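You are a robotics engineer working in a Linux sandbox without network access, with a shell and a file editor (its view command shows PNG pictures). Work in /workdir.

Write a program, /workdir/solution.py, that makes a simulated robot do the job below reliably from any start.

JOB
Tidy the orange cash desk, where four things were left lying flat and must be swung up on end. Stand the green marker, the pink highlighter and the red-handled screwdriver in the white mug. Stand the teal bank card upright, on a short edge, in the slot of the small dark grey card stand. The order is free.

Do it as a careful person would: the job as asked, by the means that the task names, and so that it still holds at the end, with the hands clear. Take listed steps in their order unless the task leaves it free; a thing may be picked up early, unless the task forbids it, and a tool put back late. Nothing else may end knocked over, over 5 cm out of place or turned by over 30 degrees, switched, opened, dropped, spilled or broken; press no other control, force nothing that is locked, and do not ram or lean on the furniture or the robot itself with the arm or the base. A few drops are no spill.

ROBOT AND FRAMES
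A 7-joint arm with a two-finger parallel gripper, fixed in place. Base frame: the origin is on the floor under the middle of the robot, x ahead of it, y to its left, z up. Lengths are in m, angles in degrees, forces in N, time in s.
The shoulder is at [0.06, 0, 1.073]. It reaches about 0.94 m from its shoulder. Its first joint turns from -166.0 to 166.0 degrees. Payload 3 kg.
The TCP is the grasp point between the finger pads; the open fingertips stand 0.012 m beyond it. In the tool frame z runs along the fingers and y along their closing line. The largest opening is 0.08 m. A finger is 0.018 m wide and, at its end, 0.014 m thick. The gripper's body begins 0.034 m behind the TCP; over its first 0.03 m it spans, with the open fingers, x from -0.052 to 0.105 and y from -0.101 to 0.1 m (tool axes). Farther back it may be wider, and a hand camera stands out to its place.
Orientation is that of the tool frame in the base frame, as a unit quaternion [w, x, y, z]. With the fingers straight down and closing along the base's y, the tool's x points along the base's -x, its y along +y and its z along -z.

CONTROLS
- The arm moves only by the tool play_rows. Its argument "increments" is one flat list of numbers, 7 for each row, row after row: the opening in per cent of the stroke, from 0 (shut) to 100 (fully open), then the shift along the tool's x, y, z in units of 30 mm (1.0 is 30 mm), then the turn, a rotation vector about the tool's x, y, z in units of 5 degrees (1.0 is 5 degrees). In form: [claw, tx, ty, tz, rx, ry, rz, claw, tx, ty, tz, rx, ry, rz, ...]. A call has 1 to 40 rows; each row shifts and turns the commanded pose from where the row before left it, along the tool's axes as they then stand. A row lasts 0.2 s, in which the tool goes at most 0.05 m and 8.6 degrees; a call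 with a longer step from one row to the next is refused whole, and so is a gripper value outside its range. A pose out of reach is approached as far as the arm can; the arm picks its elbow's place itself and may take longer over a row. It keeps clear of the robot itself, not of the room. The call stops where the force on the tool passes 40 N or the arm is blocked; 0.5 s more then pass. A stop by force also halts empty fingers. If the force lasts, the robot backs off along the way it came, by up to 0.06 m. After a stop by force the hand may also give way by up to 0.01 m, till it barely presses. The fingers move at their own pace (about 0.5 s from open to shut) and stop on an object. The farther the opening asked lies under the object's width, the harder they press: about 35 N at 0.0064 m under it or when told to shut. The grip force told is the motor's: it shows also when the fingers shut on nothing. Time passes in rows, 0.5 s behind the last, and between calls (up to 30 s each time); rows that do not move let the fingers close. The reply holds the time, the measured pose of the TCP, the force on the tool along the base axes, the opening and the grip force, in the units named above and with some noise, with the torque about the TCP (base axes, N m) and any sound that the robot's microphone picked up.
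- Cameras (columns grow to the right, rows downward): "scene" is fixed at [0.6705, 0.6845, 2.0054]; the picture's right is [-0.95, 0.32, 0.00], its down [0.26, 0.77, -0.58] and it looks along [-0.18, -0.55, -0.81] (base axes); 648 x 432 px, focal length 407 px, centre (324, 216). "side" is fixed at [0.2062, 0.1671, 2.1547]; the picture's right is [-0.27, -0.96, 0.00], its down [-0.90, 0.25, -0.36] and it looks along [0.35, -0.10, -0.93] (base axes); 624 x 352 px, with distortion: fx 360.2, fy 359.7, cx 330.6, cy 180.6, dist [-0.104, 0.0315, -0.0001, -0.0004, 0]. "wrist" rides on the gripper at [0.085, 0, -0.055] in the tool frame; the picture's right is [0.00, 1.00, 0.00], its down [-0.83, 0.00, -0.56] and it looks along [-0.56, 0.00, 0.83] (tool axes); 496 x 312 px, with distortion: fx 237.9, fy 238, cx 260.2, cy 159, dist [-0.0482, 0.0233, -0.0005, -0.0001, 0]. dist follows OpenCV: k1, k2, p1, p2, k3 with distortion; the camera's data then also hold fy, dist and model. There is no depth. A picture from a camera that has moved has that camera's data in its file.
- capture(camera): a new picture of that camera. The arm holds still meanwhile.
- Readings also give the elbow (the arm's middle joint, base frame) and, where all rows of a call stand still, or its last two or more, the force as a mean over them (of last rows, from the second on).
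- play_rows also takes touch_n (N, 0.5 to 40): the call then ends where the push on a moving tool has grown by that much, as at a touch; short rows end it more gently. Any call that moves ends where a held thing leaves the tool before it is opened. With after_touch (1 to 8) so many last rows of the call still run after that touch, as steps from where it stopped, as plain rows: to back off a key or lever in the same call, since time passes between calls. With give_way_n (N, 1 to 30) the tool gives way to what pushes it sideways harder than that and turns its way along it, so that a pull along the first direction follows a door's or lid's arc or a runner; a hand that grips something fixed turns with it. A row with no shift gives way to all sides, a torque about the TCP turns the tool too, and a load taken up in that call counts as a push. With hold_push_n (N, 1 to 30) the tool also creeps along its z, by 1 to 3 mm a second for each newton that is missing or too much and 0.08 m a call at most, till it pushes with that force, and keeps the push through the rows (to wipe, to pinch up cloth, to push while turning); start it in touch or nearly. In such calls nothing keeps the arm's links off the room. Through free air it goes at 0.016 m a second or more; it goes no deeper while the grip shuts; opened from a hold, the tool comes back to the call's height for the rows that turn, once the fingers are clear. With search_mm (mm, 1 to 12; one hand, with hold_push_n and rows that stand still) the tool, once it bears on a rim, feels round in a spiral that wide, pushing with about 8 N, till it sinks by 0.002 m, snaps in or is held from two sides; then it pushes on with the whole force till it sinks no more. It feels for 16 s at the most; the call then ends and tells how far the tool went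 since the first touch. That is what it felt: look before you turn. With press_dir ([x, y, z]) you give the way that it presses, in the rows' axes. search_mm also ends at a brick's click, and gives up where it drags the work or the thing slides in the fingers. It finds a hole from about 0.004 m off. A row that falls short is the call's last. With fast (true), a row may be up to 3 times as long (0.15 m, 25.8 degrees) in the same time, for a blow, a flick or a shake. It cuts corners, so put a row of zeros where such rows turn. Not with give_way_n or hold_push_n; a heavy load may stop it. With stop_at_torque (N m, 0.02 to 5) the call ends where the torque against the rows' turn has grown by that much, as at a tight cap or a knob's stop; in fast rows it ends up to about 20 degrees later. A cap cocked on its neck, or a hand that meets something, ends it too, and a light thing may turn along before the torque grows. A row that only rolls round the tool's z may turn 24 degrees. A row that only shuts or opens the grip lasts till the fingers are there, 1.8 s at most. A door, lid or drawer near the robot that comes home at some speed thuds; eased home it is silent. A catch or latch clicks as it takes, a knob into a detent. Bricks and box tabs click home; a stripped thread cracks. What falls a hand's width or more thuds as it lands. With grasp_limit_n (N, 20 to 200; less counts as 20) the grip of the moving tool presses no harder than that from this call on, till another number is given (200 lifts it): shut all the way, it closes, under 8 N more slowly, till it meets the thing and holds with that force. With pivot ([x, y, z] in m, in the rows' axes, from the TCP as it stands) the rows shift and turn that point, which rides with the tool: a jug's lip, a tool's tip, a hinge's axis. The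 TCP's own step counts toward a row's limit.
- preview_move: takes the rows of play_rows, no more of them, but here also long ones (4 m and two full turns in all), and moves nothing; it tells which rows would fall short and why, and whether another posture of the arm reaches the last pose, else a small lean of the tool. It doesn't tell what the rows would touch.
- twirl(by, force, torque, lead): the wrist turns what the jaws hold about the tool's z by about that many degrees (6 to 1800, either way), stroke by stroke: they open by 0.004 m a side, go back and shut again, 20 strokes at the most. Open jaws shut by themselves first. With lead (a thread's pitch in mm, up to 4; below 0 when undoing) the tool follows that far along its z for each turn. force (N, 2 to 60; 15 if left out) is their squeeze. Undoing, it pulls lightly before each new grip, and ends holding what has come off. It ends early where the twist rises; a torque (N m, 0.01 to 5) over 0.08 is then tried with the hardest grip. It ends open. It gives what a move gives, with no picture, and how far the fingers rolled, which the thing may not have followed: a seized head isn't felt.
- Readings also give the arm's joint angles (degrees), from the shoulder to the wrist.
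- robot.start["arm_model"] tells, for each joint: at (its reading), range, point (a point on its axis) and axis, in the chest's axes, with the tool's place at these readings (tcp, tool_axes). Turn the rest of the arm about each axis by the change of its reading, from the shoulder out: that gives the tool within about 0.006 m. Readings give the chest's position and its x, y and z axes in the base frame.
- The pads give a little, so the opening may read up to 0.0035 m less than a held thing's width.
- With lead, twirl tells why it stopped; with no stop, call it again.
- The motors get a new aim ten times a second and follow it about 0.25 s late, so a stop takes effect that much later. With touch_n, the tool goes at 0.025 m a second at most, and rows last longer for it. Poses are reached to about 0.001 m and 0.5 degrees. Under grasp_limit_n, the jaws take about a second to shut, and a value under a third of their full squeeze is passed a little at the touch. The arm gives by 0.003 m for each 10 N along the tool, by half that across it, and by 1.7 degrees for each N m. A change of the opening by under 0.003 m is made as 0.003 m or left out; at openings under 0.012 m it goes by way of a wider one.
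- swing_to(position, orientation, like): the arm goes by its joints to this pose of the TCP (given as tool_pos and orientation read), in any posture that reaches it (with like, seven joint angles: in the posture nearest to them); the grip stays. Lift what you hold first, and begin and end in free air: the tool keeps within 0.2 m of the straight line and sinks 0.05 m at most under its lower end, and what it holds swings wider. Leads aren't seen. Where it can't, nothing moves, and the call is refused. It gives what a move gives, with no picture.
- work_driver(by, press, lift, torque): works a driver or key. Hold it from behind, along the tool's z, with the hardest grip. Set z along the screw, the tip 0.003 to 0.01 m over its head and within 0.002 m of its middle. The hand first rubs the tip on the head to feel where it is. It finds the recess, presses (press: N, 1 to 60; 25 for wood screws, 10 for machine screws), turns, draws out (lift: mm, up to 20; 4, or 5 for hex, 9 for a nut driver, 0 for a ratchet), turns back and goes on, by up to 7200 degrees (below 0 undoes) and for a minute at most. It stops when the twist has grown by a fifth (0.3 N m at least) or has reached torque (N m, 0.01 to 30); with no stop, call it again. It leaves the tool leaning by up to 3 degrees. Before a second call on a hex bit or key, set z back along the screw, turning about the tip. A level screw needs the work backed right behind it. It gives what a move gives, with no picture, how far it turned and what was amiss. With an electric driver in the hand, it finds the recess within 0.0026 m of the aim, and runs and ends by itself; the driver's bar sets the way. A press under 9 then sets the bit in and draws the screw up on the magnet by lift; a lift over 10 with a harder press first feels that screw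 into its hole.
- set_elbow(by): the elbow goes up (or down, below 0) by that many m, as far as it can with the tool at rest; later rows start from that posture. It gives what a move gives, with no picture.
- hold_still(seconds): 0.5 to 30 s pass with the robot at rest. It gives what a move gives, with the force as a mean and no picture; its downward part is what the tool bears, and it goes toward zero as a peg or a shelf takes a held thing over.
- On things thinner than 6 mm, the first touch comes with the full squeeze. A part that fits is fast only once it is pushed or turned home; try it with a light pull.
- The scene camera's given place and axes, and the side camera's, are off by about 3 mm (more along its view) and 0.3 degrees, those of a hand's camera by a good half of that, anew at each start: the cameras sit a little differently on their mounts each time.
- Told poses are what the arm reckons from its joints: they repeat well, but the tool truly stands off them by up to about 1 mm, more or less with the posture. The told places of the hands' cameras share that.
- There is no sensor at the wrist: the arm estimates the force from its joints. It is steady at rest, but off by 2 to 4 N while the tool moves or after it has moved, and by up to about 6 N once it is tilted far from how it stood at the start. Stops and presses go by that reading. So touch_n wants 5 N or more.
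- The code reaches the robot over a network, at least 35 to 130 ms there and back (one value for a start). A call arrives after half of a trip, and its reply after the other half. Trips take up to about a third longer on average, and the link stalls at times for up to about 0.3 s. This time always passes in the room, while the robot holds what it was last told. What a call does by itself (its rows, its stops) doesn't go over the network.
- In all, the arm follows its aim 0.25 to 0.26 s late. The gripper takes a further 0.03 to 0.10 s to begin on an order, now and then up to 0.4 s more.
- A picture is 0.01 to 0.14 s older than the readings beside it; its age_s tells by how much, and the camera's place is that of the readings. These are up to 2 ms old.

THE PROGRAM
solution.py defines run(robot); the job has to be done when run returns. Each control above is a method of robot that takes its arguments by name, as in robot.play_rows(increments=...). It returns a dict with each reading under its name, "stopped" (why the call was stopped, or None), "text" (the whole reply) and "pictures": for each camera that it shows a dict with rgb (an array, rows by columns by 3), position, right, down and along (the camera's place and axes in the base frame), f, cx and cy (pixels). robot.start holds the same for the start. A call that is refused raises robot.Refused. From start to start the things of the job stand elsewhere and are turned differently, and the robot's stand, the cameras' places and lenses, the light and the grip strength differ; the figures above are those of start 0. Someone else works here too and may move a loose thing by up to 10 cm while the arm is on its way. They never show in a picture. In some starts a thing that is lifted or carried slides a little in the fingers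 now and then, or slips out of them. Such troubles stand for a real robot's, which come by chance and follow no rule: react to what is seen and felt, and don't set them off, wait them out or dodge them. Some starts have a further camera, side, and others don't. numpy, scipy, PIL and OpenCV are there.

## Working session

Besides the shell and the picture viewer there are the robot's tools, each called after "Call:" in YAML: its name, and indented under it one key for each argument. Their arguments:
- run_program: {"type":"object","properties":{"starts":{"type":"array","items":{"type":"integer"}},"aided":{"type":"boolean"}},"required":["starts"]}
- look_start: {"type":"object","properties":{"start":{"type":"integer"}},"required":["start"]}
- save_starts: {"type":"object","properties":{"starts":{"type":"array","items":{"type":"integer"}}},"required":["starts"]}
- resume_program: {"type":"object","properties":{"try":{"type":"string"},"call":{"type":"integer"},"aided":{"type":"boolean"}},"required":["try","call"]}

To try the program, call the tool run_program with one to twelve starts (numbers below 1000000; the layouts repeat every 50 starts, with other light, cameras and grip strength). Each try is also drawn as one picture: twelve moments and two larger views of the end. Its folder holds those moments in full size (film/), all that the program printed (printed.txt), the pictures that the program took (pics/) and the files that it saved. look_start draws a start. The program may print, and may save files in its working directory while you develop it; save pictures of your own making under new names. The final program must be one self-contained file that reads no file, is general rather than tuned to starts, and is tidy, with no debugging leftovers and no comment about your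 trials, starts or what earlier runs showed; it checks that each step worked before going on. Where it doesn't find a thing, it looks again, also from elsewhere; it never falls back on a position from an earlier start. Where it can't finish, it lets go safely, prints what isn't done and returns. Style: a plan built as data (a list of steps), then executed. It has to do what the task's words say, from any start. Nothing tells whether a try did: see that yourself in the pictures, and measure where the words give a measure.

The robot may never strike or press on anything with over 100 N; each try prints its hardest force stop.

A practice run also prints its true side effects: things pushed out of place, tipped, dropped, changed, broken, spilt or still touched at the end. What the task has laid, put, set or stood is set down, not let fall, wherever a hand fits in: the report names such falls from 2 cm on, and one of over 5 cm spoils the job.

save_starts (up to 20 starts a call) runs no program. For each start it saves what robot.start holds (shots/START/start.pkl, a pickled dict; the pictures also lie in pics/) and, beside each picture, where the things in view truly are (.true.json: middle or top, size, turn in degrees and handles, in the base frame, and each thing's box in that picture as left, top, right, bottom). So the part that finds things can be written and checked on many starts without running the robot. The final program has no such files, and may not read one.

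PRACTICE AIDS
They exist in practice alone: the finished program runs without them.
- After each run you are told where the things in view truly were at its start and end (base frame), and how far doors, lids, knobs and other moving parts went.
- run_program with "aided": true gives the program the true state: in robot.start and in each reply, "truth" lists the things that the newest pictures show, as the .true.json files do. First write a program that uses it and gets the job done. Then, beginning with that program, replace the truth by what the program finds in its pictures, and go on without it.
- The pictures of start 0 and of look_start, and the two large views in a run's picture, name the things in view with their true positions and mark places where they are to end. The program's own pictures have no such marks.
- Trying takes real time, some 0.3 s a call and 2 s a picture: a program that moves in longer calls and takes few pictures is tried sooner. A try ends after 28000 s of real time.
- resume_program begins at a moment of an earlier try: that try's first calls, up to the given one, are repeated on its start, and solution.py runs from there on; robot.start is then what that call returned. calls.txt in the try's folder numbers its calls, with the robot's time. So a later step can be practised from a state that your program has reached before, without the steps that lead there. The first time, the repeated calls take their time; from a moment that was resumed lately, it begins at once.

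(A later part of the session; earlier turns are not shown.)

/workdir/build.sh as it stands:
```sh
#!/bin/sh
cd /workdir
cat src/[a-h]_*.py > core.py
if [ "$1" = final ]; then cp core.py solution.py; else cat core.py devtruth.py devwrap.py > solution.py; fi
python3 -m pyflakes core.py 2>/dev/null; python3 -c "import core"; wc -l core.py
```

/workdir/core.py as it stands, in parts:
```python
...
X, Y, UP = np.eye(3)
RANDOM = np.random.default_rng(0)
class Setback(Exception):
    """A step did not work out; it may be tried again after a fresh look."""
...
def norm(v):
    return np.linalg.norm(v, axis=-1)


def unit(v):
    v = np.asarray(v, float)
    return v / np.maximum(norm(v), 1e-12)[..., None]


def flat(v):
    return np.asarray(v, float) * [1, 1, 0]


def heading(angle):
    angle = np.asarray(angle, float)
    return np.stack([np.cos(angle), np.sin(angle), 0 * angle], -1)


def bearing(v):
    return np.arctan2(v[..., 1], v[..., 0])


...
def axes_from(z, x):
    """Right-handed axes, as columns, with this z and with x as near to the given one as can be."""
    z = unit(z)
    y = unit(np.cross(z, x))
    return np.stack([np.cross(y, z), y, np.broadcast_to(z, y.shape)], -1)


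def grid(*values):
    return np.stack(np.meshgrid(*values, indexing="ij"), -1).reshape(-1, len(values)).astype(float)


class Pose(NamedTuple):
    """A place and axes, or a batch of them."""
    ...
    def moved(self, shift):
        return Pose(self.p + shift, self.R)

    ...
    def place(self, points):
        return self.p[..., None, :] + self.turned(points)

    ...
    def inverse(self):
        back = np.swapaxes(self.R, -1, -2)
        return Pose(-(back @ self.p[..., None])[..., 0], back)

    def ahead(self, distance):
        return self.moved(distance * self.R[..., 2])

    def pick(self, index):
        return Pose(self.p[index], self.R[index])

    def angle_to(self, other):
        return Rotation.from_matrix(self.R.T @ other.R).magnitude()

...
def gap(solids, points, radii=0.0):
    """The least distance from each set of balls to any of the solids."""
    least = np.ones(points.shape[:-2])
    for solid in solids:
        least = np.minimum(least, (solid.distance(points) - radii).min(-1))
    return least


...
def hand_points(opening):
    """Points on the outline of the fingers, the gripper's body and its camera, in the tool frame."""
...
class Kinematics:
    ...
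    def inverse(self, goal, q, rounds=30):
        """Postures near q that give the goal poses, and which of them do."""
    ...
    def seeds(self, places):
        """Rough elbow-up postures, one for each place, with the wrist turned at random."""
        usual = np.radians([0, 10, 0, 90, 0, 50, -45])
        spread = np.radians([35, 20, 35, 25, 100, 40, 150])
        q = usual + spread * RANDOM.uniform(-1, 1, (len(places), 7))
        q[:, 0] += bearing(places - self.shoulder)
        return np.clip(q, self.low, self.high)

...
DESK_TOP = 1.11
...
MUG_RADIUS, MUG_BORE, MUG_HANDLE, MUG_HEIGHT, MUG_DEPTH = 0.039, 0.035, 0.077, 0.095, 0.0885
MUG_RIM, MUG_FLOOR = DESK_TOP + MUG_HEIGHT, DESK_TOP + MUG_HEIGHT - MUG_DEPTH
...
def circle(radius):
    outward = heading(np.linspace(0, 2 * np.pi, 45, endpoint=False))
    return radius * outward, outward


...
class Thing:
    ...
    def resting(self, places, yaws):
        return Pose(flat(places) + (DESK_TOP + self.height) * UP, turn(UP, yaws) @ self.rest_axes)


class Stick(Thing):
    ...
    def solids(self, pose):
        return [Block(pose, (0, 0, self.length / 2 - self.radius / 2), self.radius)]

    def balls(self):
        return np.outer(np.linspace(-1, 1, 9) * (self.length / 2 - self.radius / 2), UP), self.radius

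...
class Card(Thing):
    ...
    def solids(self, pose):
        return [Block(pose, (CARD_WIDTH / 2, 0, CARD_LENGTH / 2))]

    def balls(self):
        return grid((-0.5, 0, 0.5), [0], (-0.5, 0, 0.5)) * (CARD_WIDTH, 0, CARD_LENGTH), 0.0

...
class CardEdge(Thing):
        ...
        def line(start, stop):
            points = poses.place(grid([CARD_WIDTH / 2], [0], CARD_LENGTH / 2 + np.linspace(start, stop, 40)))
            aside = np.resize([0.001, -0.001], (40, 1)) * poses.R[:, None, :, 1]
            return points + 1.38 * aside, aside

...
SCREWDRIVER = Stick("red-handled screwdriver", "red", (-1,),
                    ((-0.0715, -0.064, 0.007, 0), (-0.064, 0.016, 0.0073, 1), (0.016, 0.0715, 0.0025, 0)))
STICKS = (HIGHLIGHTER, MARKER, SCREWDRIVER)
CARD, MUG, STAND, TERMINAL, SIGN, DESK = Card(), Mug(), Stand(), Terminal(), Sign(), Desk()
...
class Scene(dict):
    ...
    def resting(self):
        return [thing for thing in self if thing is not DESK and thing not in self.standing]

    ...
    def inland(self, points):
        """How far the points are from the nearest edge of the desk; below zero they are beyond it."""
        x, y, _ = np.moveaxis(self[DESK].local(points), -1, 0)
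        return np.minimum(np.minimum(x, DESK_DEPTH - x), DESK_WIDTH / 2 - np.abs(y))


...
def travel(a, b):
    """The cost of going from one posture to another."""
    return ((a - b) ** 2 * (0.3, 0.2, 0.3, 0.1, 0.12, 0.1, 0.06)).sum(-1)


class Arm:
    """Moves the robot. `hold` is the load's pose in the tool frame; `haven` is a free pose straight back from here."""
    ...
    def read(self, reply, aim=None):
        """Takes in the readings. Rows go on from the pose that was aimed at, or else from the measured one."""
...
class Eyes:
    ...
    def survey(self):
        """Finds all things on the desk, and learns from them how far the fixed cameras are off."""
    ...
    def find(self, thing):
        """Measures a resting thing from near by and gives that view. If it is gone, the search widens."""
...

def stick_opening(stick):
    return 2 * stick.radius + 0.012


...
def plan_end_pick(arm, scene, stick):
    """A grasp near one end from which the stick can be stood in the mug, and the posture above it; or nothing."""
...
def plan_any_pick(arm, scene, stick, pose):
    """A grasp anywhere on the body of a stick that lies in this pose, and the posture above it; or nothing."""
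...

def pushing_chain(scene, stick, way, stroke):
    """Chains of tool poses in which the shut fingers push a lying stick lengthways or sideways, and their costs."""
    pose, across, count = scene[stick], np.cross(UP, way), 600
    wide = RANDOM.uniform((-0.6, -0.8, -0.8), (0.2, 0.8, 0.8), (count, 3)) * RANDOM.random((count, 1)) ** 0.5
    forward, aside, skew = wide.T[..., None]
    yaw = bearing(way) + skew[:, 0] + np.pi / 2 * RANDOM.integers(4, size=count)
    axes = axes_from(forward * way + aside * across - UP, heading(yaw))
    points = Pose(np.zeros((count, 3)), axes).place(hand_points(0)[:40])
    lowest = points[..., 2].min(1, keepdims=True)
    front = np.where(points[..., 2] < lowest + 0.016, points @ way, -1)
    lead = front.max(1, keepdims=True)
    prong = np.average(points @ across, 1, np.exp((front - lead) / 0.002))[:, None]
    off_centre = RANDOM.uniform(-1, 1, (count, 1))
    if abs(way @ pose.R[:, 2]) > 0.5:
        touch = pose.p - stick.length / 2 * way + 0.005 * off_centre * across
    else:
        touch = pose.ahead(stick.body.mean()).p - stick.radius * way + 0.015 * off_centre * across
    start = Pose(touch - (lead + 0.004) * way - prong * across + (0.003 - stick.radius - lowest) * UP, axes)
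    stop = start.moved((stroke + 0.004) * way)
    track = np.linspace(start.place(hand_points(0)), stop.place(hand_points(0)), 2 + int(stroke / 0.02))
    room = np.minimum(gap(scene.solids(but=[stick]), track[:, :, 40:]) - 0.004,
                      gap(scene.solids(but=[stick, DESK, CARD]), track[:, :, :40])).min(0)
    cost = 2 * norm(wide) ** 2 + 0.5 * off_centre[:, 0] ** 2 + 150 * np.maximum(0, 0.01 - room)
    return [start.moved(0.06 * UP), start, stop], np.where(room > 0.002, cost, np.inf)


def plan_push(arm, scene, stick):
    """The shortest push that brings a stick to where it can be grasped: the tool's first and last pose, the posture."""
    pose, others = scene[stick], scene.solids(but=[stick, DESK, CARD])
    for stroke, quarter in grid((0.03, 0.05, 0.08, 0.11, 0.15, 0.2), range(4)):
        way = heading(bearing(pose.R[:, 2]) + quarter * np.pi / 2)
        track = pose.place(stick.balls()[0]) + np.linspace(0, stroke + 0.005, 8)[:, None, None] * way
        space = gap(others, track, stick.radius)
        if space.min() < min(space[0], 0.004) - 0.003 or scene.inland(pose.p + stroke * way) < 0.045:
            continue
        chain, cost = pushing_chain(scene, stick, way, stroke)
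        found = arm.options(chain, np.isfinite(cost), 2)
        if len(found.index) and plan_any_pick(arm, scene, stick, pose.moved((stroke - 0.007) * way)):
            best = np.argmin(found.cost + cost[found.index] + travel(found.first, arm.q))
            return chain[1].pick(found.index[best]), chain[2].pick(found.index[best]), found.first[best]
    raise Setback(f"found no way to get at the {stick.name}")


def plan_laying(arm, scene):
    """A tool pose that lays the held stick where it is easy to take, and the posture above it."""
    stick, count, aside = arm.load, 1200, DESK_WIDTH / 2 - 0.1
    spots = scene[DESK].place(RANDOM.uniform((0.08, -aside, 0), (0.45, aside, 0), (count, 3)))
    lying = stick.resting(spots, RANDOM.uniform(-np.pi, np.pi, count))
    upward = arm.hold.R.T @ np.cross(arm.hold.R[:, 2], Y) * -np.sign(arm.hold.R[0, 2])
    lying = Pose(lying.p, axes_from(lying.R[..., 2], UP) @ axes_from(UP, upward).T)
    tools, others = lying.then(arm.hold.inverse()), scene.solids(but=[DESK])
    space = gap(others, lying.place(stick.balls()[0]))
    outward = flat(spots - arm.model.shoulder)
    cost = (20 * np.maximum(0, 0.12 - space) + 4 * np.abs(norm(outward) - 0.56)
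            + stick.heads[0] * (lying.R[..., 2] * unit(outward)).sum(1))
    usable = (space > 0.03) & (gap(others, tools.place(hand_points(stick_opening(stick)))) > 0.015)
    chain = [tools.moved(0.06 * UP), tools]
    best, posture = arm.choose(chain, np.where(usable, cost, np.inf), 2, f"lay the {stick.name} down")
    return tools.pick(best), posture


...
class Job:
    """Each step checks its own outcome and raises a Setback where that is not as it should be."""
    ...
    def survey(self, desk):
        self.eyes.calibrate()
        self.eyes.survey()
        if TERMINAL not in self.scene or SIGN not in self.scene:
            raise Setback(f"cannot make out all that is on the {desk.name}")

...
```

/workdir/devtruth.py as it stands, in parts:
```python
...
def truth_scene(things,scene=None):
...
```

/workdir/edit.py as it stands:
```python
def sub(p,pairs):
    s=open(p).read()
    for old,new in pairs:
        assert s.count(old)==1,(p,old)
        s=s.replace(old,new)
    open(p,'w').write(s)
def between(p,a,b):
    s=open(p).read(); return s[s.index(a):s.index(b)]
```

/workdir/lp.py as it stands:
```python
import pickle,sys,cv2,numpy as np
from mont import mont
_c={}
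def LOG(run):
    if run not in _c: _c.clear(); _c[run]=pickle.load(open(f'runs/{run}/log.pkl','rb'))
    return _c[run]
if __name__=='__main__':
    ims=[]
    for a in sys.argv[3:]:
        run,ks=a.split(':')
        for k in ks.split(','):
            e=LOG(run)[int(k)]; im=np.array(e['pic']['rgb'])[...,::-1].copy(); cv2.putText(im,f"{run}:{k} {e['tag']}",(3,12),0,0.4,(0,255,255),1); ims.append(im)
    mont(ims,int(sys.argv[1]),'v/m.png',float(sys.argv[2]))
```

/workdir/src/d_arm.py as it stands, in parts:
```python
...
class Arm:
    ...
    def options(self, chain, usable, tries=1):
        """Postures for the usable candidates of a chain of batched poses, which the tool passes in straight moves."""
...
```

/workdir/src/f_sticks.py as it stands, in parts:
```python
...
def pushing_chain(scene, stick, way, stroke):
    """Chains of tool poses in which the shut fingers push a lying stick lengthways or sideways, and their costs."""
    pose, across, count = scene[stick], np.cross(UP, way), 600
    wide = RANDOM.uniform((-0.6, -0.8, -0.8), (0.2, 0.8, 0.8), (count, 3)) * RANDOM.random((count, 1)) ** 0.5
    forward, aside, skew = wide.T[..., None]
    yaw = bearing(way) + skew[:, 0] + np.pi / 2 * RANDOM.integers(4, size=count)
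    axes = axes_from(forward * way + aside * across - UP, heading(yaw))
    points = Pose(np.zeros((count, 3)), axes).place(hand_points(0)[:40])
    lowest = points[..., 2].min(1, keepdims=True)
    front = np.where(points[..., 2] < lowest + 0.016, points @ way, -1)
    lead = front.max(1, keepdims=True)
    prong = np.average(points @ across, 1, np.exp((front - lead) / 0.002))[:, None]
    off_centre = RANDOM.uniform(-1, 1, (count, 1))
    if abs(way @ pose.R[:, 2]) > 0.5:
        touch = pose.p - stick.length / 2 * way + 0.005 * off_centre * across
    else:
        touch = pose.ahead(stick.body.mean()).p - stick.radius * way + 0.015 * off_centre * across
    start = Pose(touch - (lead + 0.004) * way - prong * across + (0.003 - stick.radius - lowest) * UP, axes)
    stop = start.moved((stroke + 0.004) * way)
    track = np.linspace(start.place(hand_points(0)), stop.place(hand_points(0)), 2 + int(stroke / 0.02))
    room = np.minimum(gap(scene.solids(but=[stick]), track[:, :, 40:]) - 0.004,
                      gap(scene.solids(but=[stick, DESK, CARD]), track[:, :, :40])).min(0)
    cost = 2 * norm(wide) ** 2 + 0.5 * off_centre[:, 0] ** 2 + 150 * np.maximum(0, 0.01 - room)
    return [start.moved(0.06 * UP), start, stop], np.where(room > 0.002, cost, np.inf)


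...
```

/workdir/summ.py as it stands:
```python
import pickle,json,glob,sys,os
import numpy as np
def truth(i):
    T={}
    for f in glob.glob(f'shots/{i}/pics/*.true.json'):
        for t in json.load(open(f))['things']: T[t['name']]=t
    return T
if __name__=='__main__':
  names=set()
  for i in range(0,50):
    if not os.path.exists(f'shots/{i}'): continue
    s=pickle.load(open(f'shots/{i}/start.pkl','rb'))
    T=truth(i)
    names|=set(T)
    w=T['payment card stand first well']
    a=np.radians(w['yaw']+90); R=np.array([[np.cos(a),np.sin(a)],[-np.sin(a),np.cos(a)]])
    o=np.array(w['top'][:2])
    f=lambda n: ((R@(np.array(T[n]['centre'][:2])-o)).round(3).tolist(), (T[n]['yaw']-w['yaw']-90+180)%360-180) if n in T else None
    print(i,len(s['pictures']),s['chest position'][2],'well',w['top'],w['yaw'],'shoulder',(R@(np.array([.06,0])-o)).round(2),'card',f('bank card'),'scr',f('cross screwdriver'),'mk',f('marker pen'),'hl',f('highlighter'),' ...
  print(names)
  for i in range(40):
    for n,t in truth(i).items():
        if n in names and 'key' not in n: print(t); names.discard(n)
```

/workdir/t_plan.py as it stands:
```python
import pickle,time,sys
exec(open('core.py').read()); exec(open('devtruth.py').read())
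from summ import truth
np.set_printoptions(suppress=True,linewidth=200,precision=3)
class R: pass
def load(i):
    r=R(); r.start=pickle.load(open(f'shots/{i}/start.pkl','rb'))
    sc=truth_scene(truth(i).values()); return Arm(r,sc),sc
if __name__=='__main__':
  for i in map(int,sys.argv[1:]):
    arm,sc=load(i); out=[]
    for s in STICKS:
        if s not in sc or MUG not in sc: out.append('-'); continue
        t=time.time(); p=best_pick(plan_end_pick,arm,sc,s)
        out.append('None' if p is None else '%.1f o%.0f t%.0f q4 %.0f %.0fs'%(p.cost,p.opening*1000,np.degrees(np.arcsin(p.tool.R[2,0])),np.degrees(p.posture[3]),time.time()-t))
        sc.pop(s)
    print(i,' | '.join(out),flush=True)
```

```bash
cd /workdir && python3 lp.py 2 1.3 041_start72:70,75 && cat > t_72.py <<'EOF'
from t_plan import *
ALL={t.name:t for t in (*STICKS,CARD,MUG,STAND,TERMINAL,SIGN,DESK)}
e=pickle.load(open('case72.pkl','rb'))[76]
arm,sc=load(22); sc.clear(); sc.update({ALL[n]:Pose(*p) for n,p in e['scene'].items()}); sc.standing={ALL[n] for n in e['standing']}; arm.q=e['q']
stick=SCREWDRIVER; scene=sc
print(sc[stick].p, sc[stick].R[:,2], sc[MUG].p, sc[MUG].R[:,0]); 
for s in sc.standing: print(s.name, sc[s].p, sc[s].R[:,2])
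if __name__=='__main__':
  pose, others = scene[stick], scene.solids(but=[stick, DESK, CARD])
  for stroke, quarter in grid((0.03, 0.05, 0.08, 0.11, 0.15, 0.2), range(4)):
    way = heading(bearing(pose.R[:, 2]) + quarter * np.pi / 2)
    track = pose.place(stick.balls()[0]) + np.linspace(0, stroke + 0.005, 8)[:, None, None] * way
    space = gap(others, track, stick.radius)
    chain, cost = pushing_chain(scene, stick, way, stroke)
    found = arm.options(chain, np.isfinite(cost), 2)
    print(stroke,way.round(2),space[0].round(3),space.min().round(3),np.isfinite(cost).sum(),len(found.index),bool(plan_any_pick(arm, scene, stick, pose.moved((stroke - 0.007) * way))))
EOF
python3 t_72.py; head -40 t_mc3.py
```

```text
[0.739 0.465 1.117] [ 0.923 -0.384  0.   ] [0.713 0.525 1.11 ] [-0.855 -0.519  0.   ]
pink highlighter [0.714 0.543 1.176] [-0.13  -0.128  0.983]
green marker [0.719 0.508 1.181] [-0.17   0.259 -0.951]
0.03 [ 0.92 -0.38 -0.  ] -0.005 -0.005 0 0 False
0.03 [0.38 0.92 0.  ] -0.005 -0.035 0 0 False
0.03 [-0.92  0.38  0.  ] -0.005 -0.015 141 0 False
0.03 [-0.38 -0.92  0.  ] -0.005 -0.005 0 0 False
0.05 [ 0.92 -0.38 -0.  ] -0.005 -0.005 0 0 False
0.05 [0.38 0.92 0.  ] -0.005 -0.042 0 0 False
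0.05 [-0.92  0.38  0.  ] -0.005 -0.015 38 0 False
0.05 [-0.38 -0.92  0.  ] -0.005 -0.005 0 0 False
0.08 [ 0.92 -0.38 -0.  ] -0.005 -0.005 0 0 False
0.08 [0.38 0.92 0.  ] -0.005 -0.042 0 0 False
0.08 [-0.92  0.38  0.  ] -0.005 -0.015 0 0 True
0.08 [-0.38 -0.92  0.  ] -0.005 -0.005 0 0 False
0.11 [ 0.92 -0.38 -0.  ] -0.005 -0.005 0 0 False
0.11 [0.38 0.92 0.  ] -0.005 -0.041 0 0 False
0.11 [-0.92  0.38  0.  ] -0.005 -0.015 0 0 True
0.11 [-0.38 -0.92  0.  ] -0.005 -0.005 0 0 True
0.15 [ 0.92 -0.38 -0.  ] -0.005 -0.005 0 0 False
0.15 [0.38 0.92 0.  ] -0.005 -0.042 0 0 False
0.15 [-0.92  0.38  0.  ] -0.005 -0.014 0 0 True
0.15 [-0.38 -0.92  0.  ] -0.005 -0.005 0 0 True
0.2 [ 0.92 -0.38 -0.  ] -0.005 -0.005 0 0 False
0.2 [0.38 0.92 0.  ] -0.005 -0.033 0 0 False
0.2 [-0.92  0.38  0.  ] -0.005 -0.015 0 0 True
0.2 [-0.38 -0.92  0.  ] -0.005 -0.005 0 0 True
from t_plan import *
rng=np.random.default_rng(int(sys.argv[1])); C=Counter()
for n in range(int(sys.argv[2])):
    i=rng.integers(40); arm,sc=load(i)
    if len(sc)<9: continue
    for _ in range(500):
        pose=sc[MUG].moved(rng.uniform(0.05,0.1)*heading(rng.uniform(-np.pi,np.pi)))
        g=gap(sc.solids(but=[MUG,DESK]),pose.place([[0,0,0.01],[0.04,0,0.01]]),0.039)
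        if g>0.015 and sc.inland(pose.p)>0.05: break
    sc[MUG]=pose; out=[]; head=f'{i} mug g{g*1000:.0f} r{norm(flat(pose.p-arm.model.shoulder)):.2f} '
    try:
      for s in STICKS:
        for k in range(4):
            p=plan_end_pick(arm,sc,s)
            if p:
                arm.opening=0.0; arm.take(s,p[0].inverse().then(sc[s]))
                chain, cost = mug_seats(arm, sc, s, arm.hold.pick(None).pick([0] * 3000))
                best, posture = arm.choose(chain, cost, 1, 'seat'); sc[s]=chain[2].pick(best).then(arm.hold); sc.standing.add(s); arm.load=None
                out.append('END'); break
            p=plan_any_pick(arm,sc,s,sc[s])
            if p:
                arm.take(s,p[0].inverse().then(sc[s])); t,q=plan_laying(arm,sc); L=t.then(arm.hold); sc[s]=s.resting(L.p,bearing(L.R[:,2])); arm.load=None; out.append('any')
            else:
                a,b,q=plan_push(arm,sc,s); d=b.p-a.p; sc[s]=sc[s].moved(d-0.004*unit(d)); out.append('push')
        else: out.append('FAIL'); break
    except Setback as e: out.append('FAIL '+str(e))
    print(head,*out,flush=True)
```

View /workdir/v/m.png

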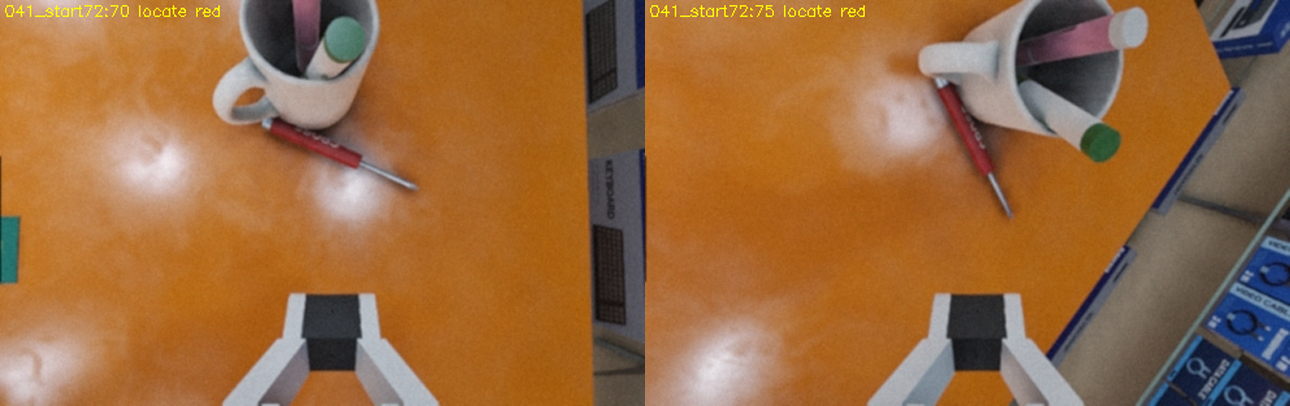

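```bash
cd /workdir && cp core.py core_old.py && python3 - <<'EOF'
from edit import *
sub('src/f_sticks.py',[
('''def pushing_chain(scene, stick, way, stroke):
    """Chains of tool poses in which the shut fingers push a lying stick lengthways or sideways, and their costs."""
''','''def push_point(stick, end):
    """Where along it a stick is pushed sideways: in the middle of its body, or near one end."""
    return end * (stick.length / 2 - 0.025) if end else stick.body.mean()


def pushed(stick, pose, end, shifts):
    """Roughly where a lying stick goes in a push. Pushed near one end, it swings about the other."""
    touch = pose.ahead(push_point(stick, end)).p + shifts
    axis = unit(pose.R[:, 2] + end * shifts / (stick.length - 0.025))
    return stick.resting(touch - push_point(stick, end) * axis, bearing(axis))


def pushing_chain(scene, stick, way, stroke, end):
    """Chains of tool poses in which the shut fingers push a lying stick lengthways or sideways, and their costs."""
'''),
("touch = pose.ahead(stick.body.mean()).p -","touch = pose.ahead(push_point(stick, end)).p -"),
(between('src/f_sticks.py','def plan_push','def plan_laying'),
'''def plan_push(arm, scene, stick):
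    """A push that brings a stick to where it can be grasped, or nearer to that: its first and last pose, the posture."""
    pose, others, pushes = scene[stick], scene.solids(but=[stick, DESK, CARD]), {}
    strokes = (0.03, 0.05, 0.08, 0.11, 0.15, 0.2)
    for stroke, quarter, end in (*grid(strokes, range(4), [0]), *grid(strokes[1:3], (1, 3), (-1, 1))):
        way = heading(bearing(pose.R[:, 2]) + quarter * np.pi / 2)
        track = pushed(stick, pose, end, np.outer([*np.linspace(0, stroke + 0.005, 8), stroke - 0.007], way))
        space, after = gap(others, track.place(stick.balls()[0]), stick.radius), track.pick(-1)
        if space.min() < min(space[0], 0.004) - 0.003 or scene.inland(after.p) < 0.05:
            continue
        chain, cost = pushing_chain(scene, stick, way, stroke, end)
        found = arm.options(chain, np.isfinite(cost), 2)
        if len(found.index):
            best = np.argmin(found.cost + cost[found.index] + travel(found.first, arm.q))
            push = chain[1].pick(found.index[best]), chain[2].pick(found.index[best]), found.first[best]
            if plan_any_pick(arm, scene, stick, after):
                return push
            ease = min(0.12, gap(others, after.p[None])) - abs(norm(flat(after.p - arm.model.shoulder)) - 0.56)
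            pushes[float(ease)] = push
    if not pushes:
        raise Setback(f"found no way to get at the {stick.name}")
    return pushes[max(pushes)]


''')])
EOF
./build.sh; awk 'length>120' src/*.py
cat > t_mc8.py <<'EOF'
from t_plan import *
if len(sys.argv)>3: 
    keep=pushed,push_point; exec(open('core_old.py').read()); exec(open('devtruth.py').read())
    def load(i):
        r=R(); r.start=pickle.load(open(f'shots/{i}/start.pkl','rb'))
        sc=truth_scene(truth(i).values()); return Arm(r,sc),sc
def simpush(sc,s,a,b):
    """quasi-static: fingertip points push the rod, obstacles resist"""
    P=sc[s]; c=P.p.copy(); th=bearing(P.R[:,2]); others=sc.solids(but=[s,DESK,CARD]); k2=(s.length**2)/12
    pts=a.place(hand_points(0)[:40]); pts=pts[pts[:,2]<DESK_TOP+0.019]; d=b.p-a.p; way=unit(d); n=int(norm(d)/0.001)
    if abs(way@P.R[:,2])>0.5: return P.moved(d-0.004*way)
    sg=np.sign(way@heading(th+np.pi/2))
    for i in range(n):
        for p in pts+d*(i+1)/n:
            ax=heading(th); nn=sg*heading(th+np.pi/2); t=(p-c)@ax; pen=(p-c)@nn+s.radius
            if abs(t)<s.length/2 and 0<pen<0.006:
                f=pen/(1+t*t/k2); c+=f*nn; th+=sg*f*t/k2
        for t in np.linspace(-1,1,9)*(s.length/2-0.004):
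            p=c+t*heading(th); v=flat(p-sc[MUG].p); pen=MUG_RADIUS+s.radius-norm(v)
            if pen>0:
                u=unit(v); l=t*(u@heading(th+np.pi/2)); f=pen/(1+l*l/k2); c+=f*u; th+=f*l/k2
    return s.resting(c,th)
def solve(arm,sc,s,out):
    try:
        for k in range(6):
            if plan_end_pick(arm,sc,s): out.append('END'); break
            if plan_any_pick(arm,sc,s,sc[s]): out.append('ANY'); break
            a,b,q=plan_push(arm,sc,s); P=simpush(sc,s,a,b); out.append('push%.0f/%.0fdeg'%(norm(P.p-sc[s].p)*100,np.degrees(P.angle_to(sc[s])))); sc[s]=P
        else: out.append('FAIL')
    except Setback as e: out.append('FAIL '+str(e)[:15])
if __name__=='__main__':
  rng=np.random.default_rng(int(sys.argv[1]))
  for n in range(int(sys.argv[2])):
    i=rng.integers(40); arm,sc=load(i)
    if len(sc)<9: continue
    k=rng.integers(3); s=STICKS[k]
    for o in STICKS[:k]:
        out=heading(bearing(sc[MUG].p-arm.model.shoulder)+rng.uniform(-1.5,1.5)); ax=unit(0.2*out+UP)
        sc[o]=Pose(flat(sc[MUG].p)+0.008*out+MUG_FLOOR*UP+o.length/2*ax,axes_from(ax,X)); sc.standing.add(o)
    for _ in range(500):
        ang=rng.uniform(-np.pi,np.pi)*rng.random()**0.4; a=bearing(arm.model.shoulder-sc[MUG].p)+ang
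        pose=s.resting(sc[MUG].p+(0.048+0.02*rng.random()**2)*heading(a)+rng.uniform(-0.06,0.06)*heading(a+np.pi/2),a+np.pi/2*rng.choice((-1,1)))
        if gap(sc.solids(but=[s,DESK,CARD]),pose.place(s.balls()[0]),s.radius)>-0.003 and sc.inland(pose.p)>0.02: break
    sc[s]=pose; out=[]; t0=time.process_time()
    head=f'{n} shot {i} {s.colour} r{norm(flat(pose.p-arm.model.shoulder)):.2f} ang {np.degrees(ang):.0f}'
    pickle.dump((i,s.name,{k.name:tuple(v) for k,v in sc.items()},[k.name for k in sc.standing]),open(f'/tmp/c8_{sys.argv[1]}_{n}.pkl','wb'))
    solve(arm,sc,s,out); print(head,*out,'%.0fs'%(time.process_time()-t0),flush=True)
EOF
(timeout 570 python3 t_mc8.py 1 50 old > /tmp/a1.txt 2>&1 &) ; timeout 570 python3 t_mc8.py 1 50 > /tmp/a2.txt 2>&1; paste -d'|' /tmp/a1.txt <(cut -d' ' -f8- /tmp/a2.txt)
```

```text
1880 core.py
    """A push that brings a stick to where it can be grasped, or nearer to that: its first and last pose, the posture."""
0 shot 18 green r0.69 ang -26 END 1s|END 1s
1 shot 33 green r0.83 ang 64 END 1s|END 1s
2 shot 16 red r0.75 ang -59 END 1s|END 1s
3 shot 3 red r0.75 ang 82 END 1s|END 1s
4 shot 28 green r0.63 ang -132 END 1s|END 1s
5 shot 10 green r0.80 ang 3 FAIL found no way to 14s|push3/32deg END 16s
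6 shot 2 red r0.84 ang 56 FAIL found no way to 10s|FAIL found no way to 12s
7 shot 34 red r0.86 ang -149 FAIL found no way to 12s|push3/0deg FAIL found no way to 27s
8 shot 39 pink r0.82 ang -86 END 1s|END 1s
9 shot 6 pink r0.75 ang 60 ANY 0s|ANY 0s
10 shot 26 pink r0.78 ang 52 END 1s|END 1s
11 shot 30 red r0.81 ang -57 FAIL found no way to 13s|FAIL found no way to 15s
12 shot 0 green r0.81 ang 40 END 1s|END 1s
13 shot 32 pink r0.74 ang 8 END 1s|END 1s
14 shot 5 pink r0.79 ang -32 END 1s|END 1s
15 shot 8 green r0.70 ang 54 END 1s|END 1s
16 shot 4 pink r0.79 ang 153 FAIL found no way to 11s|FAIL found no way to 13s
17 shot 23 green r0.82 ang 0 FAIL found no way to 8s|FAIL found no way to 10s
18 shot 10 pink r0.79 ang 2 FAIL found no way to 13s|push2/32deg END 15s
19 shot 21 red r0.61 ang -69 END 1s|END 1s
20 shot 27 pink r0.77 ang -22 ANY 0s|ANY 0s
21 shot 38 pink r0.70 ang 54 END 1s|END 1s
22 shot 27 red r0.79 ang 62 FAIL found no way to 10s|push2/31deg ANY 11s
23 shot 15 red r0.85 ang 103 END 1s|END 1s
24 shot 28 pink r0.58 ang 28 ANY 0s|ANY 0s
25 shot 10 pink r0.79 ang 35 END 2s|END 1s
26 shot 37 red r0.74 ang -34 push5/0deg END 4s|push5/0deg END 3s
27 shot 22 pink r0.86 ang 86 FAIL found no way to 10s|FAIL found no way to 14s
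28 shot 3 green r0.84 ang 59 FAIL found no way to 13s|FAIL found no way to 15s
29 shot 21 green r0.61 ang 10 END 1s|END 1s
30 shot 18 green r0.69 ang 77 END 1s|END 1s
31 shot 28 red r0.57 ang -60 END 1s|END 1s
32 shot 39 red r0.83 ang -52 FAIL found no way to 12s|push3/0deg FAIL found no way to 26s
33 shot 26 pink r0.81 ang -9 FAIL found no way to 13s|push5/0deg push3/0deg push3/0deg push3/0deg FAIL found no way to 75s
34 shot 16 pink r0.78 ang -61 END 1s|END 1s
35 shot 13 red r0.69 ang 95 ANY 0s|ANY 0s
36 shot 0 green r0.78 ang 53 END 1s|END 1s
37 shot 2 pink r0.83 ang 51 FAIL found no way to 8s|FAIL found no way to 10s
38 shot 16 pink r0.81 ang -72 END 1s|END 1s
39 shot 19 green r0.72 ang 123 END 1s|END 1s
40 shot 22 green r0.82 ang 25 FAIL found no way to 9s|FAIL found no way to 11s
41 shot 25 pink r0.76 ang 16 END 2s|END 1s
42 shot 25 pink r0.84 ang 65 FAIL found no way to 9s|FAIL found no way to 11s
43 shot 29 red r0.63 ang -2 push3/0deg END 2s|push3/0deg END 2s
44 shot 8 green r0.73 ang 114 END 1s|END 1s
45 shot 18 green r0.73 ang 34 ANY 0s|ANY 0s
46 shot 2 pink r0.81 ang 109 END 1s|END 1s
47 shot 13 green r0.56 ang 32 END 1s|END 1s
48 shot 14 red r0.76 ang 145 END 1s|END 1s
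49 shot 12 red r0.73 ang 122 FAIL found no way to 10s|FAIL found no way to 12s
```

```bash
cd /workdir && cat > t_c8.py <<'EOF'
import sys; args=sys.argv[1:]; sys.argv=sys.argv[:1]
from t_mc8 import *
ALL={t.name:t for t in (*STICKS,CARD,MUG,STAND,TERMINAL,SIGN,DESK)}
def case(n):
    i,s,d,st=pickle.load(open(f'cases/c8_{n}.pkl','rb')); arm,sc=load(i); sc.clear(); sc.update({ALL[k]:Pose(*p) for k,p in d.items()}); sc.standing={ALL[k] for k in st}
    return arm,sc,ALL[s]
def draw(arm,sc,s,label):
    im=np.full((300,300,3),255,np.uint8); u=unit(flat(sc[MUG].p-arm.model.shoulder)); v=np.cross(UP,u)
    def px(p): d=p-sc[MUG].p; return (int(150-1000*d@v),int(130-1000*d@u))
    cv2.circle(im,px(sc[MUG].p),39,(0,0,0),2); cv2.line(im,px(sc[MUG].place(0.039*X)[0]),px(sc[MUG].place(0.07*X)[0]),(0,0,0),14)
    for o in STICKS: cv2.line(im,px(sc[o].ahead(-o.length/2+.007).p),px(sc[o].ahead(o.length/2-.007).p),(0,0,255) if o is s else (0,200,0),15)
    cv2.circle(im,px(sc[s].ahead(s.length/2).p),4,(255,0,0),-1)
    cv2.putText(im,label+' mug r%.2f'%norm(flat(sc[MUG].p-arm.model.shoulder)),(5,15),0,0.5,(0,0,0)); return im
if __name__=='__main__':
    arm,sc,s=case(args[0])
    for lean in (0,10,20,30,45):
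      row=[]
      for yaw in (0,90):
        rs=np.repeat(np.arange(0.74,0.98,0.005),12); z=np.sin(np.radians(lean))*X-np.cos(np.radians(lean))*UP
        T=Pose(flat(arm.model.shoulder)+rs[:,None]*X+(DESK_TOP+0.003)*UP-0.012*z,axes_from(z,heading(np.radians(yaw))))
        q,ok=arm.model.inverse(T,arm.model.seeds(T.p)); row.append(rs[ok].max().round(3))
      print(lean,row)
    ims=[draw(*case(n),n) for n in args]; ims+=[ims[0]*0]*(-len(ims)%5)
    cv2.imwrite('v/m.png',np.vstack([np.hstack(ims[i:i+5]) for i in range(0,len(ims),5)]))
EOF
mkdir -p cases; cp /tmp/c8_* cases/; sed -i "s#/tmp/c8_#cases/c8_#" t_mc8.py; python3 - <<'EOF'
import pickle
e=pickle.load(open('/workdir/case72.pkl','rb'))[76]
pickle.dump((22,'red-handled screwdriver',e['scene'],e['standing']),open('/workdir/cases/c8_72.pkl','wb'))
EOF
python3 t_c8.py 72 1_{6,7,11,16,17,27,28,32,33,37,40,42,49}
```

```text
0 [np.float64(0.755), np.float64(0.755)]
10 [np.float64(0.8), np.float64(0.8)]
20 [np.float64(0.84), np.float64(0.84)]
30 [np.float64(0.88), np.float64(0.88)]
45 [np.float64(0.92), np.float64(0.92)]
```

View /workdir/v/m.png

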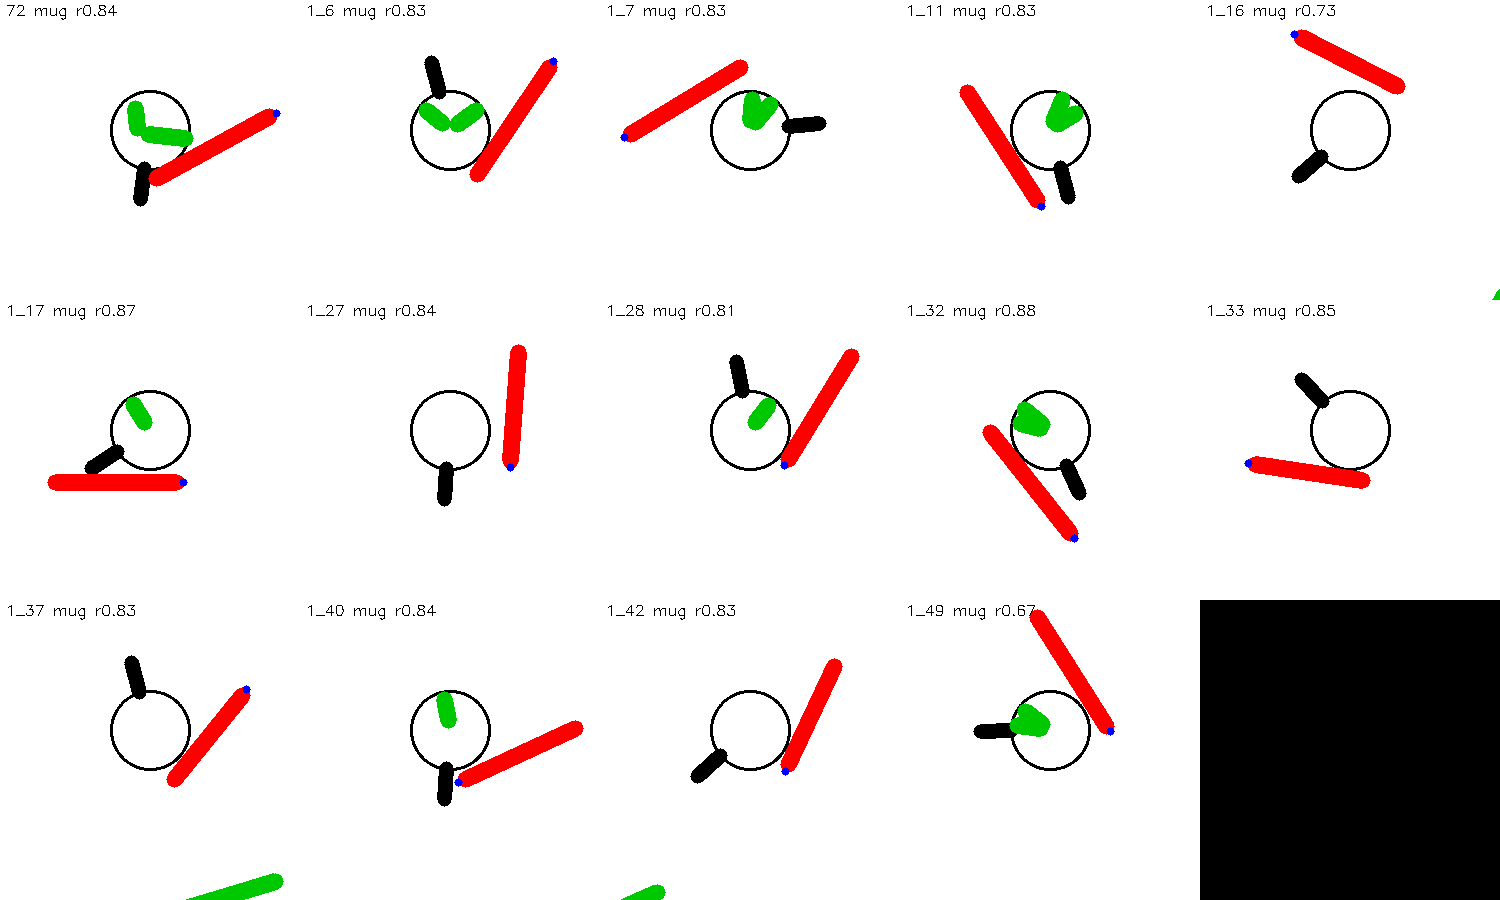

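```bash
cd /workdir && python3 - <<'EOF'
from edit import *
sub('src/f_sticks.py',[
("np.cross(UP, way), 600","np.cross(UP, way), 1000"),
("RANDOM.uniform((-0.6, -0.8, -0.8), (0.2, 0.8, 0.8), (count, 3)) * RANDOM.random((count, 1)) ** 0.5","RANDOM.uniform((-0.95, -0.95, -0.8), (0.3, 0.95, 0.8), (count, 3))"),
('"""A push that brings a stick to where it can be grasped, or nearer to that: its first and last pose, the posture."""','"""A push that brings a stick within grasp, or nearer to that: the tool\'s first and last pose, and the posture."""')])
EOF
./build.sh; cat > t_s8.py <<'EOF'
from t_c8 import *
for n in args:
    arm,sc,s=case(n); out=[]; t0=time.process_time(); solve(arm,sc,s,out); print(n,*out,'%.0fs'%(time.process_time()-t0),flush=True)
EOF
(timeout 570 python3 t_s8.py 72 1_{6,7,11,16,17,27} > /tmp/a1.txt 2>&1 &) ; timeout 570 python3 t_s8.py 1_{28,32,33,37,40,42,49} > /tmp/a2.txt 2>&1; sleep 15; cat /tmp/a1.txt /tmp/a2.txt; grep -E " 21[5-9]\.[0-9] s| 22[0-5]\.[0-9] s" runs/041_start72/calls.txt
```

```text
1880 core.py
72 FAIL found no way to 17s
1_6 FAIL found no way to 20s
1_7 push3/0deg FAIL found no way to 46s
1_11 push3/0deg push3/0deg push3/0deg push3/0deg FAIL found no way to 134s
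1_16 FAIL found no way to 20s
1_28 push3/0deg FAIL found no way to 43s
1_32 push2/35deg push3/26deg ANY 44s
1_33 push3/33deg END 25s
1_37 push3/0deg FAIL found no way to 37s
1_40 FAIL found no way to 18s
1_42 push5/0deg FAIL found no way to 35s
1_49 FAIL found no way to 20s
144 216.0 s play_rows
145 216.1 s capture
146 216.2 s capture
147 218.3 s swing_to
148 218.4 s capture
149 220.6 s swing_to
150 220.7 s capture
151 222.9 s capture
152 223.0 s capture
153 225.3 s swing_to
154 225.4 s capture
```

```bash
cd /workdir && cat > t_d8.py <<'EOF'
from t_c8 import *
for n in args:
    arm,scene,stick=case(n); pose, others = scene[stick], scene.solids(but=[stick, DESK, CARD]); print(n)
    for stroke, quarter, end in grid((0.03,0.05,0.08),(1,3),(-1,1)):
        way = heading(bearing(pose.R[:, 2]) + quarter * np.pi / 2)
        track = pushed(stick, pose, end, np.outer([*np.linspace(0, stroke + 0.005, 8), stroke - 0.007], way))
        space, after = gap(others, track.place(stick.balls()[0]), stick.radius), track.pick(-1)
        chain, cost = pushing_chain(scene, stick, way, stroke, end)
        found = arm.options(chain, np.isfinite(cost), 2)
        print(stroke,end,way.round(2),space[0].round(3),space.min().round(3),np.isfinite(cost).sum(),len(found.index),len(arm.options(chain[1:], np.isfinite(cost), 2).index),bool(plan_any_pick(arm, scene, stick, after)))
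EOF
python3 t_d8.py 72 1_40 1_17
```

```text
72
0.03 -1.0 [0.38 0.92 0.  ] -0.005 -0.036 0 0 0 False
0.03 1.0 [0.38 0.92 0.  ] -0.005 -0.009 86 0 0 False
0.03 -1.0 [-0.38 -0.92  0.  ] -0.005 -0.005 0 0 0 False
0.03 1.0 [-0.38 -0.92  0.  ] -0.005 -0.005 110 0 0 False
0.05 -1.0 [0.38 0.92 0.  ] -0.005 -0.043 0 0 0 False
0.05 1.0 [0.38 0.92 0.  ] -0.005 -0.014 57 0 0 False
0.05 -1.0 [-0.38 -0.92  0.  ] -0.005 -0.005 0 0 0 False
0.05 1.0 [-0.38 -0.92  0.  ] -0.005 -0.005 105 0 0 False
0.08 -1.0 [0.38 0.92 0.  ] -0.005 -0.041 0 0 0 False
0.08 1.0 [0.38 0.92 0.  ] -0.005 -0.023 55 0 0 False
0.08 -1.0 [-0.38 -0.92  0.  ] -0.005 -0.005 0 0 0 True
0.08 1.0 [-0.38 -0.92  0.  ] -0.005 -0.005 109 0 0 False
1_40
0.03 -1.0 [-0.44 -0.9   0.  ] 0.0 0.0 106 0 4 False
0.03 1.0 [-0.44 -0.9   0.  ] 0.0 0.0 0 0 0 False
0.03 -1.0 [0.44 0.9  0.  ] 0.0 -0.003 116 0 0 False
0.03 1.0 [0.44 0.9  0.  ] 0.0 -0.035 0 0 0 False
0.05 -1.0 [-0.44 -0.9   0.  ] 0.0 0.0 114 0 1 False
0.05 1.0 [-0.44 -0.9   0.  ] 0.0 0.0 0 0 0 False
0.05 -1.0 [0.44 0.9  0.  ] 0.0 -0.008 95 0 0 False
0.05 1.0 [0.44 0.9  0.  ] 0.0 -0.041 0 0 0 False
0.08 -1.0 [-0.44 -0.9   0.  ] 0.0 0.0 126 0 0 False
0.08 1.0 [-0.44 -0.9   0.  ] 0.0 0.0 0 0 0 True
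0.08 -1.0 [0.44 0.9  0.  ] 0.0 -0.015 73 0 0 False
0.08 1.0 [0.44 0.9  0.  ] 0.0 -0.041 0 0 0 False
1_17
0.03 -1.0 [0.87 0.49 0.  ] -0.002 -0.017 3 0 0 False
0.03 1.0 [0.87 0.49 0.  ] -0.002 -0.027 0 0 0 False
0.03 -1.0 [-0.87 -0.49  0.  ] -0.002 -0.002 9 1 2 False
0.03 1.0 [-0.87 -0.49  0.  ] -0.002 -0.002 0 0 0 True
0.05 -1.0 [0.87 0.49 0.  ] -0.002 -0.016 2 0 0 False
0.05 1.0 [0.87 0.49 0.  ] -0.002 -0.045 0 0 0 False
0.05 -1.0 [-0.87 -0.49  0.  ] -0.002 -0.002 7 0 2 True
0.05 1.0 [-0.87 -0.49  0.  ] -0.002 -0.002 0 0 0 True
0.08 -1.0 [0.87 0.49 0.  ] -0.002 -0.025 1 0 0 False
0.08 1.0 [0.87 0.49 0.  ] -0.002 -0.045 0 0 0 False
0.08 -1.0 [-0.87 -0.49  0.  ] -0.002 -0.002 10 0 3 True
0.08 1.0 [-0.87 -0.49  0.  ] -0.002 -0.002 0 0 0 True
```

```bash
cd /workdir && python3 - <<'EOF'
from edit import *
sub('src/f_sticks.py',[
("return [start.moved(0.06 * UP), start, stop]","return [start.moved(0.04 * UP), start, stop]"),
('''    pose, others, pushes = scene[stick], scene.solids(but=[stick, DESK, CARD]), {}
''','''    def ease(place):
        return min(0.12, gap(others, place[None])) - abs(norm(flat(place - arm.model.shoulder)) - EASY_REACH)

    pose, others = scene[stick], scene.solids(but=[stick, DESK, CARD])
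    next_best, most_ease = None, ease(pose.p) + 0.01
'''),
(between('src/f_sticks.py',"            ease = min(0.12","def plan_laying"),
'''            if ease(after.p) > most_ease:
                next_best, most_ease = push, ease(after.p)
    if not next_best:
        raise Setback(f"found no way to get at the {stick.name}")
    return next_best


'''),
("np.abs(norm(outward) - 0.56)","np.abs(norm(outward) - EASY_REACH)"),
("def stick_opening(stick):","EASY_REACH = 0.56\n\n\ndef stick_opening(stick):")])
EOF
./build.sh; awk 'length>120' src/*.py
cat > devrake.py <<'EOF'

def run(robot):
    job=Job(robot); job.survey(DESK); arm,scene=job.arm,job.scene
    for rep in range(3):
      for stick in STICKS:
        try:
            job.eyes.find(stick); pose=scene[stick]; others=scene.solids(but=[stick, DESK, CARD]); done=False
            for quarter,end in RANDOM.permutation(grid((1,3),(-1,1))):
                stroke=0.05; way = heading(bearing(pose.R[:, 2]) + quarter * np.pi / 2)
                track = pushed(stick, pose, end, np.outer([*np.linspace(0, stroke + 0.005, 8), stroke - 0.007], way))
                if gap(others, track.place(stick.balls()[0]), stick.radius).min()<0.004: continue
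                chain, cost = pushing_chain(scene, stick, way, stroke, end)
                z=chain[1].R[...,2]; fw=(z@way)/-z[:,2]
                found = arm.options(chain, np.isfinite(cost)&(fw<(-0.85,-0.65,-0.4)[rep]), 4)
                if not len(found.index): continue
                best = np.argmin(found.cost + cost[found.index] + travel(found.first, arm.q)); k=found.index[best]
                globals()['plan_push']=lambda *a:(chain[1].pick(k),chain[2].pick(k),found.first[best])
                job.push(stick); job.eyes.find(stick); now=scene[stick]; exp=track.pick(-1)
                print('RAKE',stick.colour,'end',end,'fw %.2f'%fw[k],'pad-side %.1f'%abs(chain[1].R[k,:,1]@way),'expected %.3f %.0f got %.3f %.0f'%((exp.p-pose.p)@way,np.degrees(exp.angle_to(pose)),(now.p-pose.p)@way,np.degrees(now.angle_to(pose)))); break
        except Setback as e: print('setback',e)
EOF
cat core.py devtruth.py devrake.py devwrap.py > solution.py
```

```text
1887 core.py
```

Call:
run_program:
  starts: [22]
  aided: true

```text
start 22: the program ran to its end; ended at 222 s after 132 calls; force stops 0; side effects: none; picture: runs/042_start22/film.png
truly, at the start (base frame, m): marker pen middle [0.473, 0.292, 1.119], turned -62.0 degrees; mug middle [0.698, 0.514, 1.157], turned -146.0 degrees; highlighter middle [0.66, 0.303, 1.118], turned 108.0 degrees; cross screwdriver middle [0.609, 0.145, 1.117], turned -90.0 degrees; bank card middle [0.437, 0.385, 1.11], turned -90.0 degrees; payment card stand first well top [0.5, -0.105, 1.122], turned -90.0 degrees; card terminal enter key middle [0.447, 0.019, 1.153], slid to -0.0 (shut 0.0, open 0.003); card terminal nine key middle [0.473, 0.019, 1.153], slid to -0.0 (shut 0.0, open 0.003); card terminal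 zero key middle [0.447, 0.045, 1.153], slid to -0.0 (shut 0.0, open 0.003); payment card stand middle [0.5, -0.105, 1.131], turned -90.0 degrees; card terminal six key middle [0.499, 0.019, 1.153], slid to -0.0 (shut 0.0, open 0.003); card terminal eight key middle [0.473, 0.045, 1.153], slid to -0.0 (shut 0.0, open 0.003); card terminal clear key middle [0.447, 0.071, 1.153], slid to -0.0 (shut 0.0, open 0.003); card terminal three key middle [0.525, 0.019, 1.153], slid to -0.0 (shut 0.0, open 0.003); card terminal five key middle [0.499, 0.045, 1.153], slid to -0.0 (shut 0.0, open 0.003); card terminal seven key middle [0.473, 0.071, 1.153], slid to -0.0 (shut 0.0, open 0.003)
truly, at the end (base frame, m): marker pen middle [0.479, 0.251, 1.12], turned -95.0 degrees; mug middle [0.698, 0.514, 1.157], turned -146.0 degrees; highlighter middle [0.656, 0.311, 1.118], turned 58.0 degrees; cross screwdriver middle [0.613, 0.209, 1.117], turned -143.0 degrees; bank card middle [0.437, 0.385, 1.11], turned -90.0 degrees; payment card stand first well top [0.5, -0.105, 1.122], turned -90.0 degrees; card terminal one key middle [0.525, 0.071, 1.153], slid to -0.0 (shut 0.0, open 0.003); card terminal four key middle [0.499, 0.071, 1.153], slid to -0.0 (shut 0.0, open 0.003); card terminal two key middle [0.525, 0.045, 1.153], slid to -0.0 (shut 0.0, open 0.003); card terminal middle [0.53, 0.045, 1.141], turned -90.0 degrees; card terminal five key middle [0.499, 0.045, 1.153], slid to -0.0 (shut 0.0, open 0.003); card terminal seven key middle [0.473, 0.071, 1.153], slid to -0.0 (shut 0.0, open 0.003); card terminal three key middle [0.525, 0.019, 1.153], slid to -0.0 (shut 0.0, open 0.003); card terminal eight key middle [0.473, 0.045, 1.153], slid to -0.0 (shut 0.0, open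 0.003); card terminal six key middle [0.499, 0.019, 1.153], slid to -0.0 (shut 0.0, open 0.003); card terminal clear key middle [0.447, 0.071, 1.153], slid to -0.0 (shut 0.0, open 0.003)
truly, parts that move: card terminal enter key slides from 0 (shut) to 3 (open) mm: -0 at the start, -0 to -0 on the way, -0 at the end; card terminal nine key slides from 0 (shut) to 3 (open) mm: -0 at the start, -0 to -0 on the way, -0 at the end; card terminal zero key slides from 0 (shut) to 3 (open) mm: -0 at the start, -0 to -0 on the way, -0 at the end; card terminal six key slides from 0 (shut) to 3 (open) mm: -0 at the start, -0 to -0 on the way, -0 at the end; card terminal eight key slides from 0 (shut) to 3 (open) mm: -0 at the start, -0 to -0 on the way, -0 at the end; card terminal clear key slides from 0 (shut) to 3 (open) mm: -0 at the start, -0 to -0 on the way, -0 at the end; card terminal three key slides from 0 (shut) to 3 (open) mm: -0 at the start, -0 to -0 on the way, -0 at the end; card terminal five key slides from 0 (shut) to 3 (open) mm: -0 at the start, -0 to -0 on the way, -0 at the end
```

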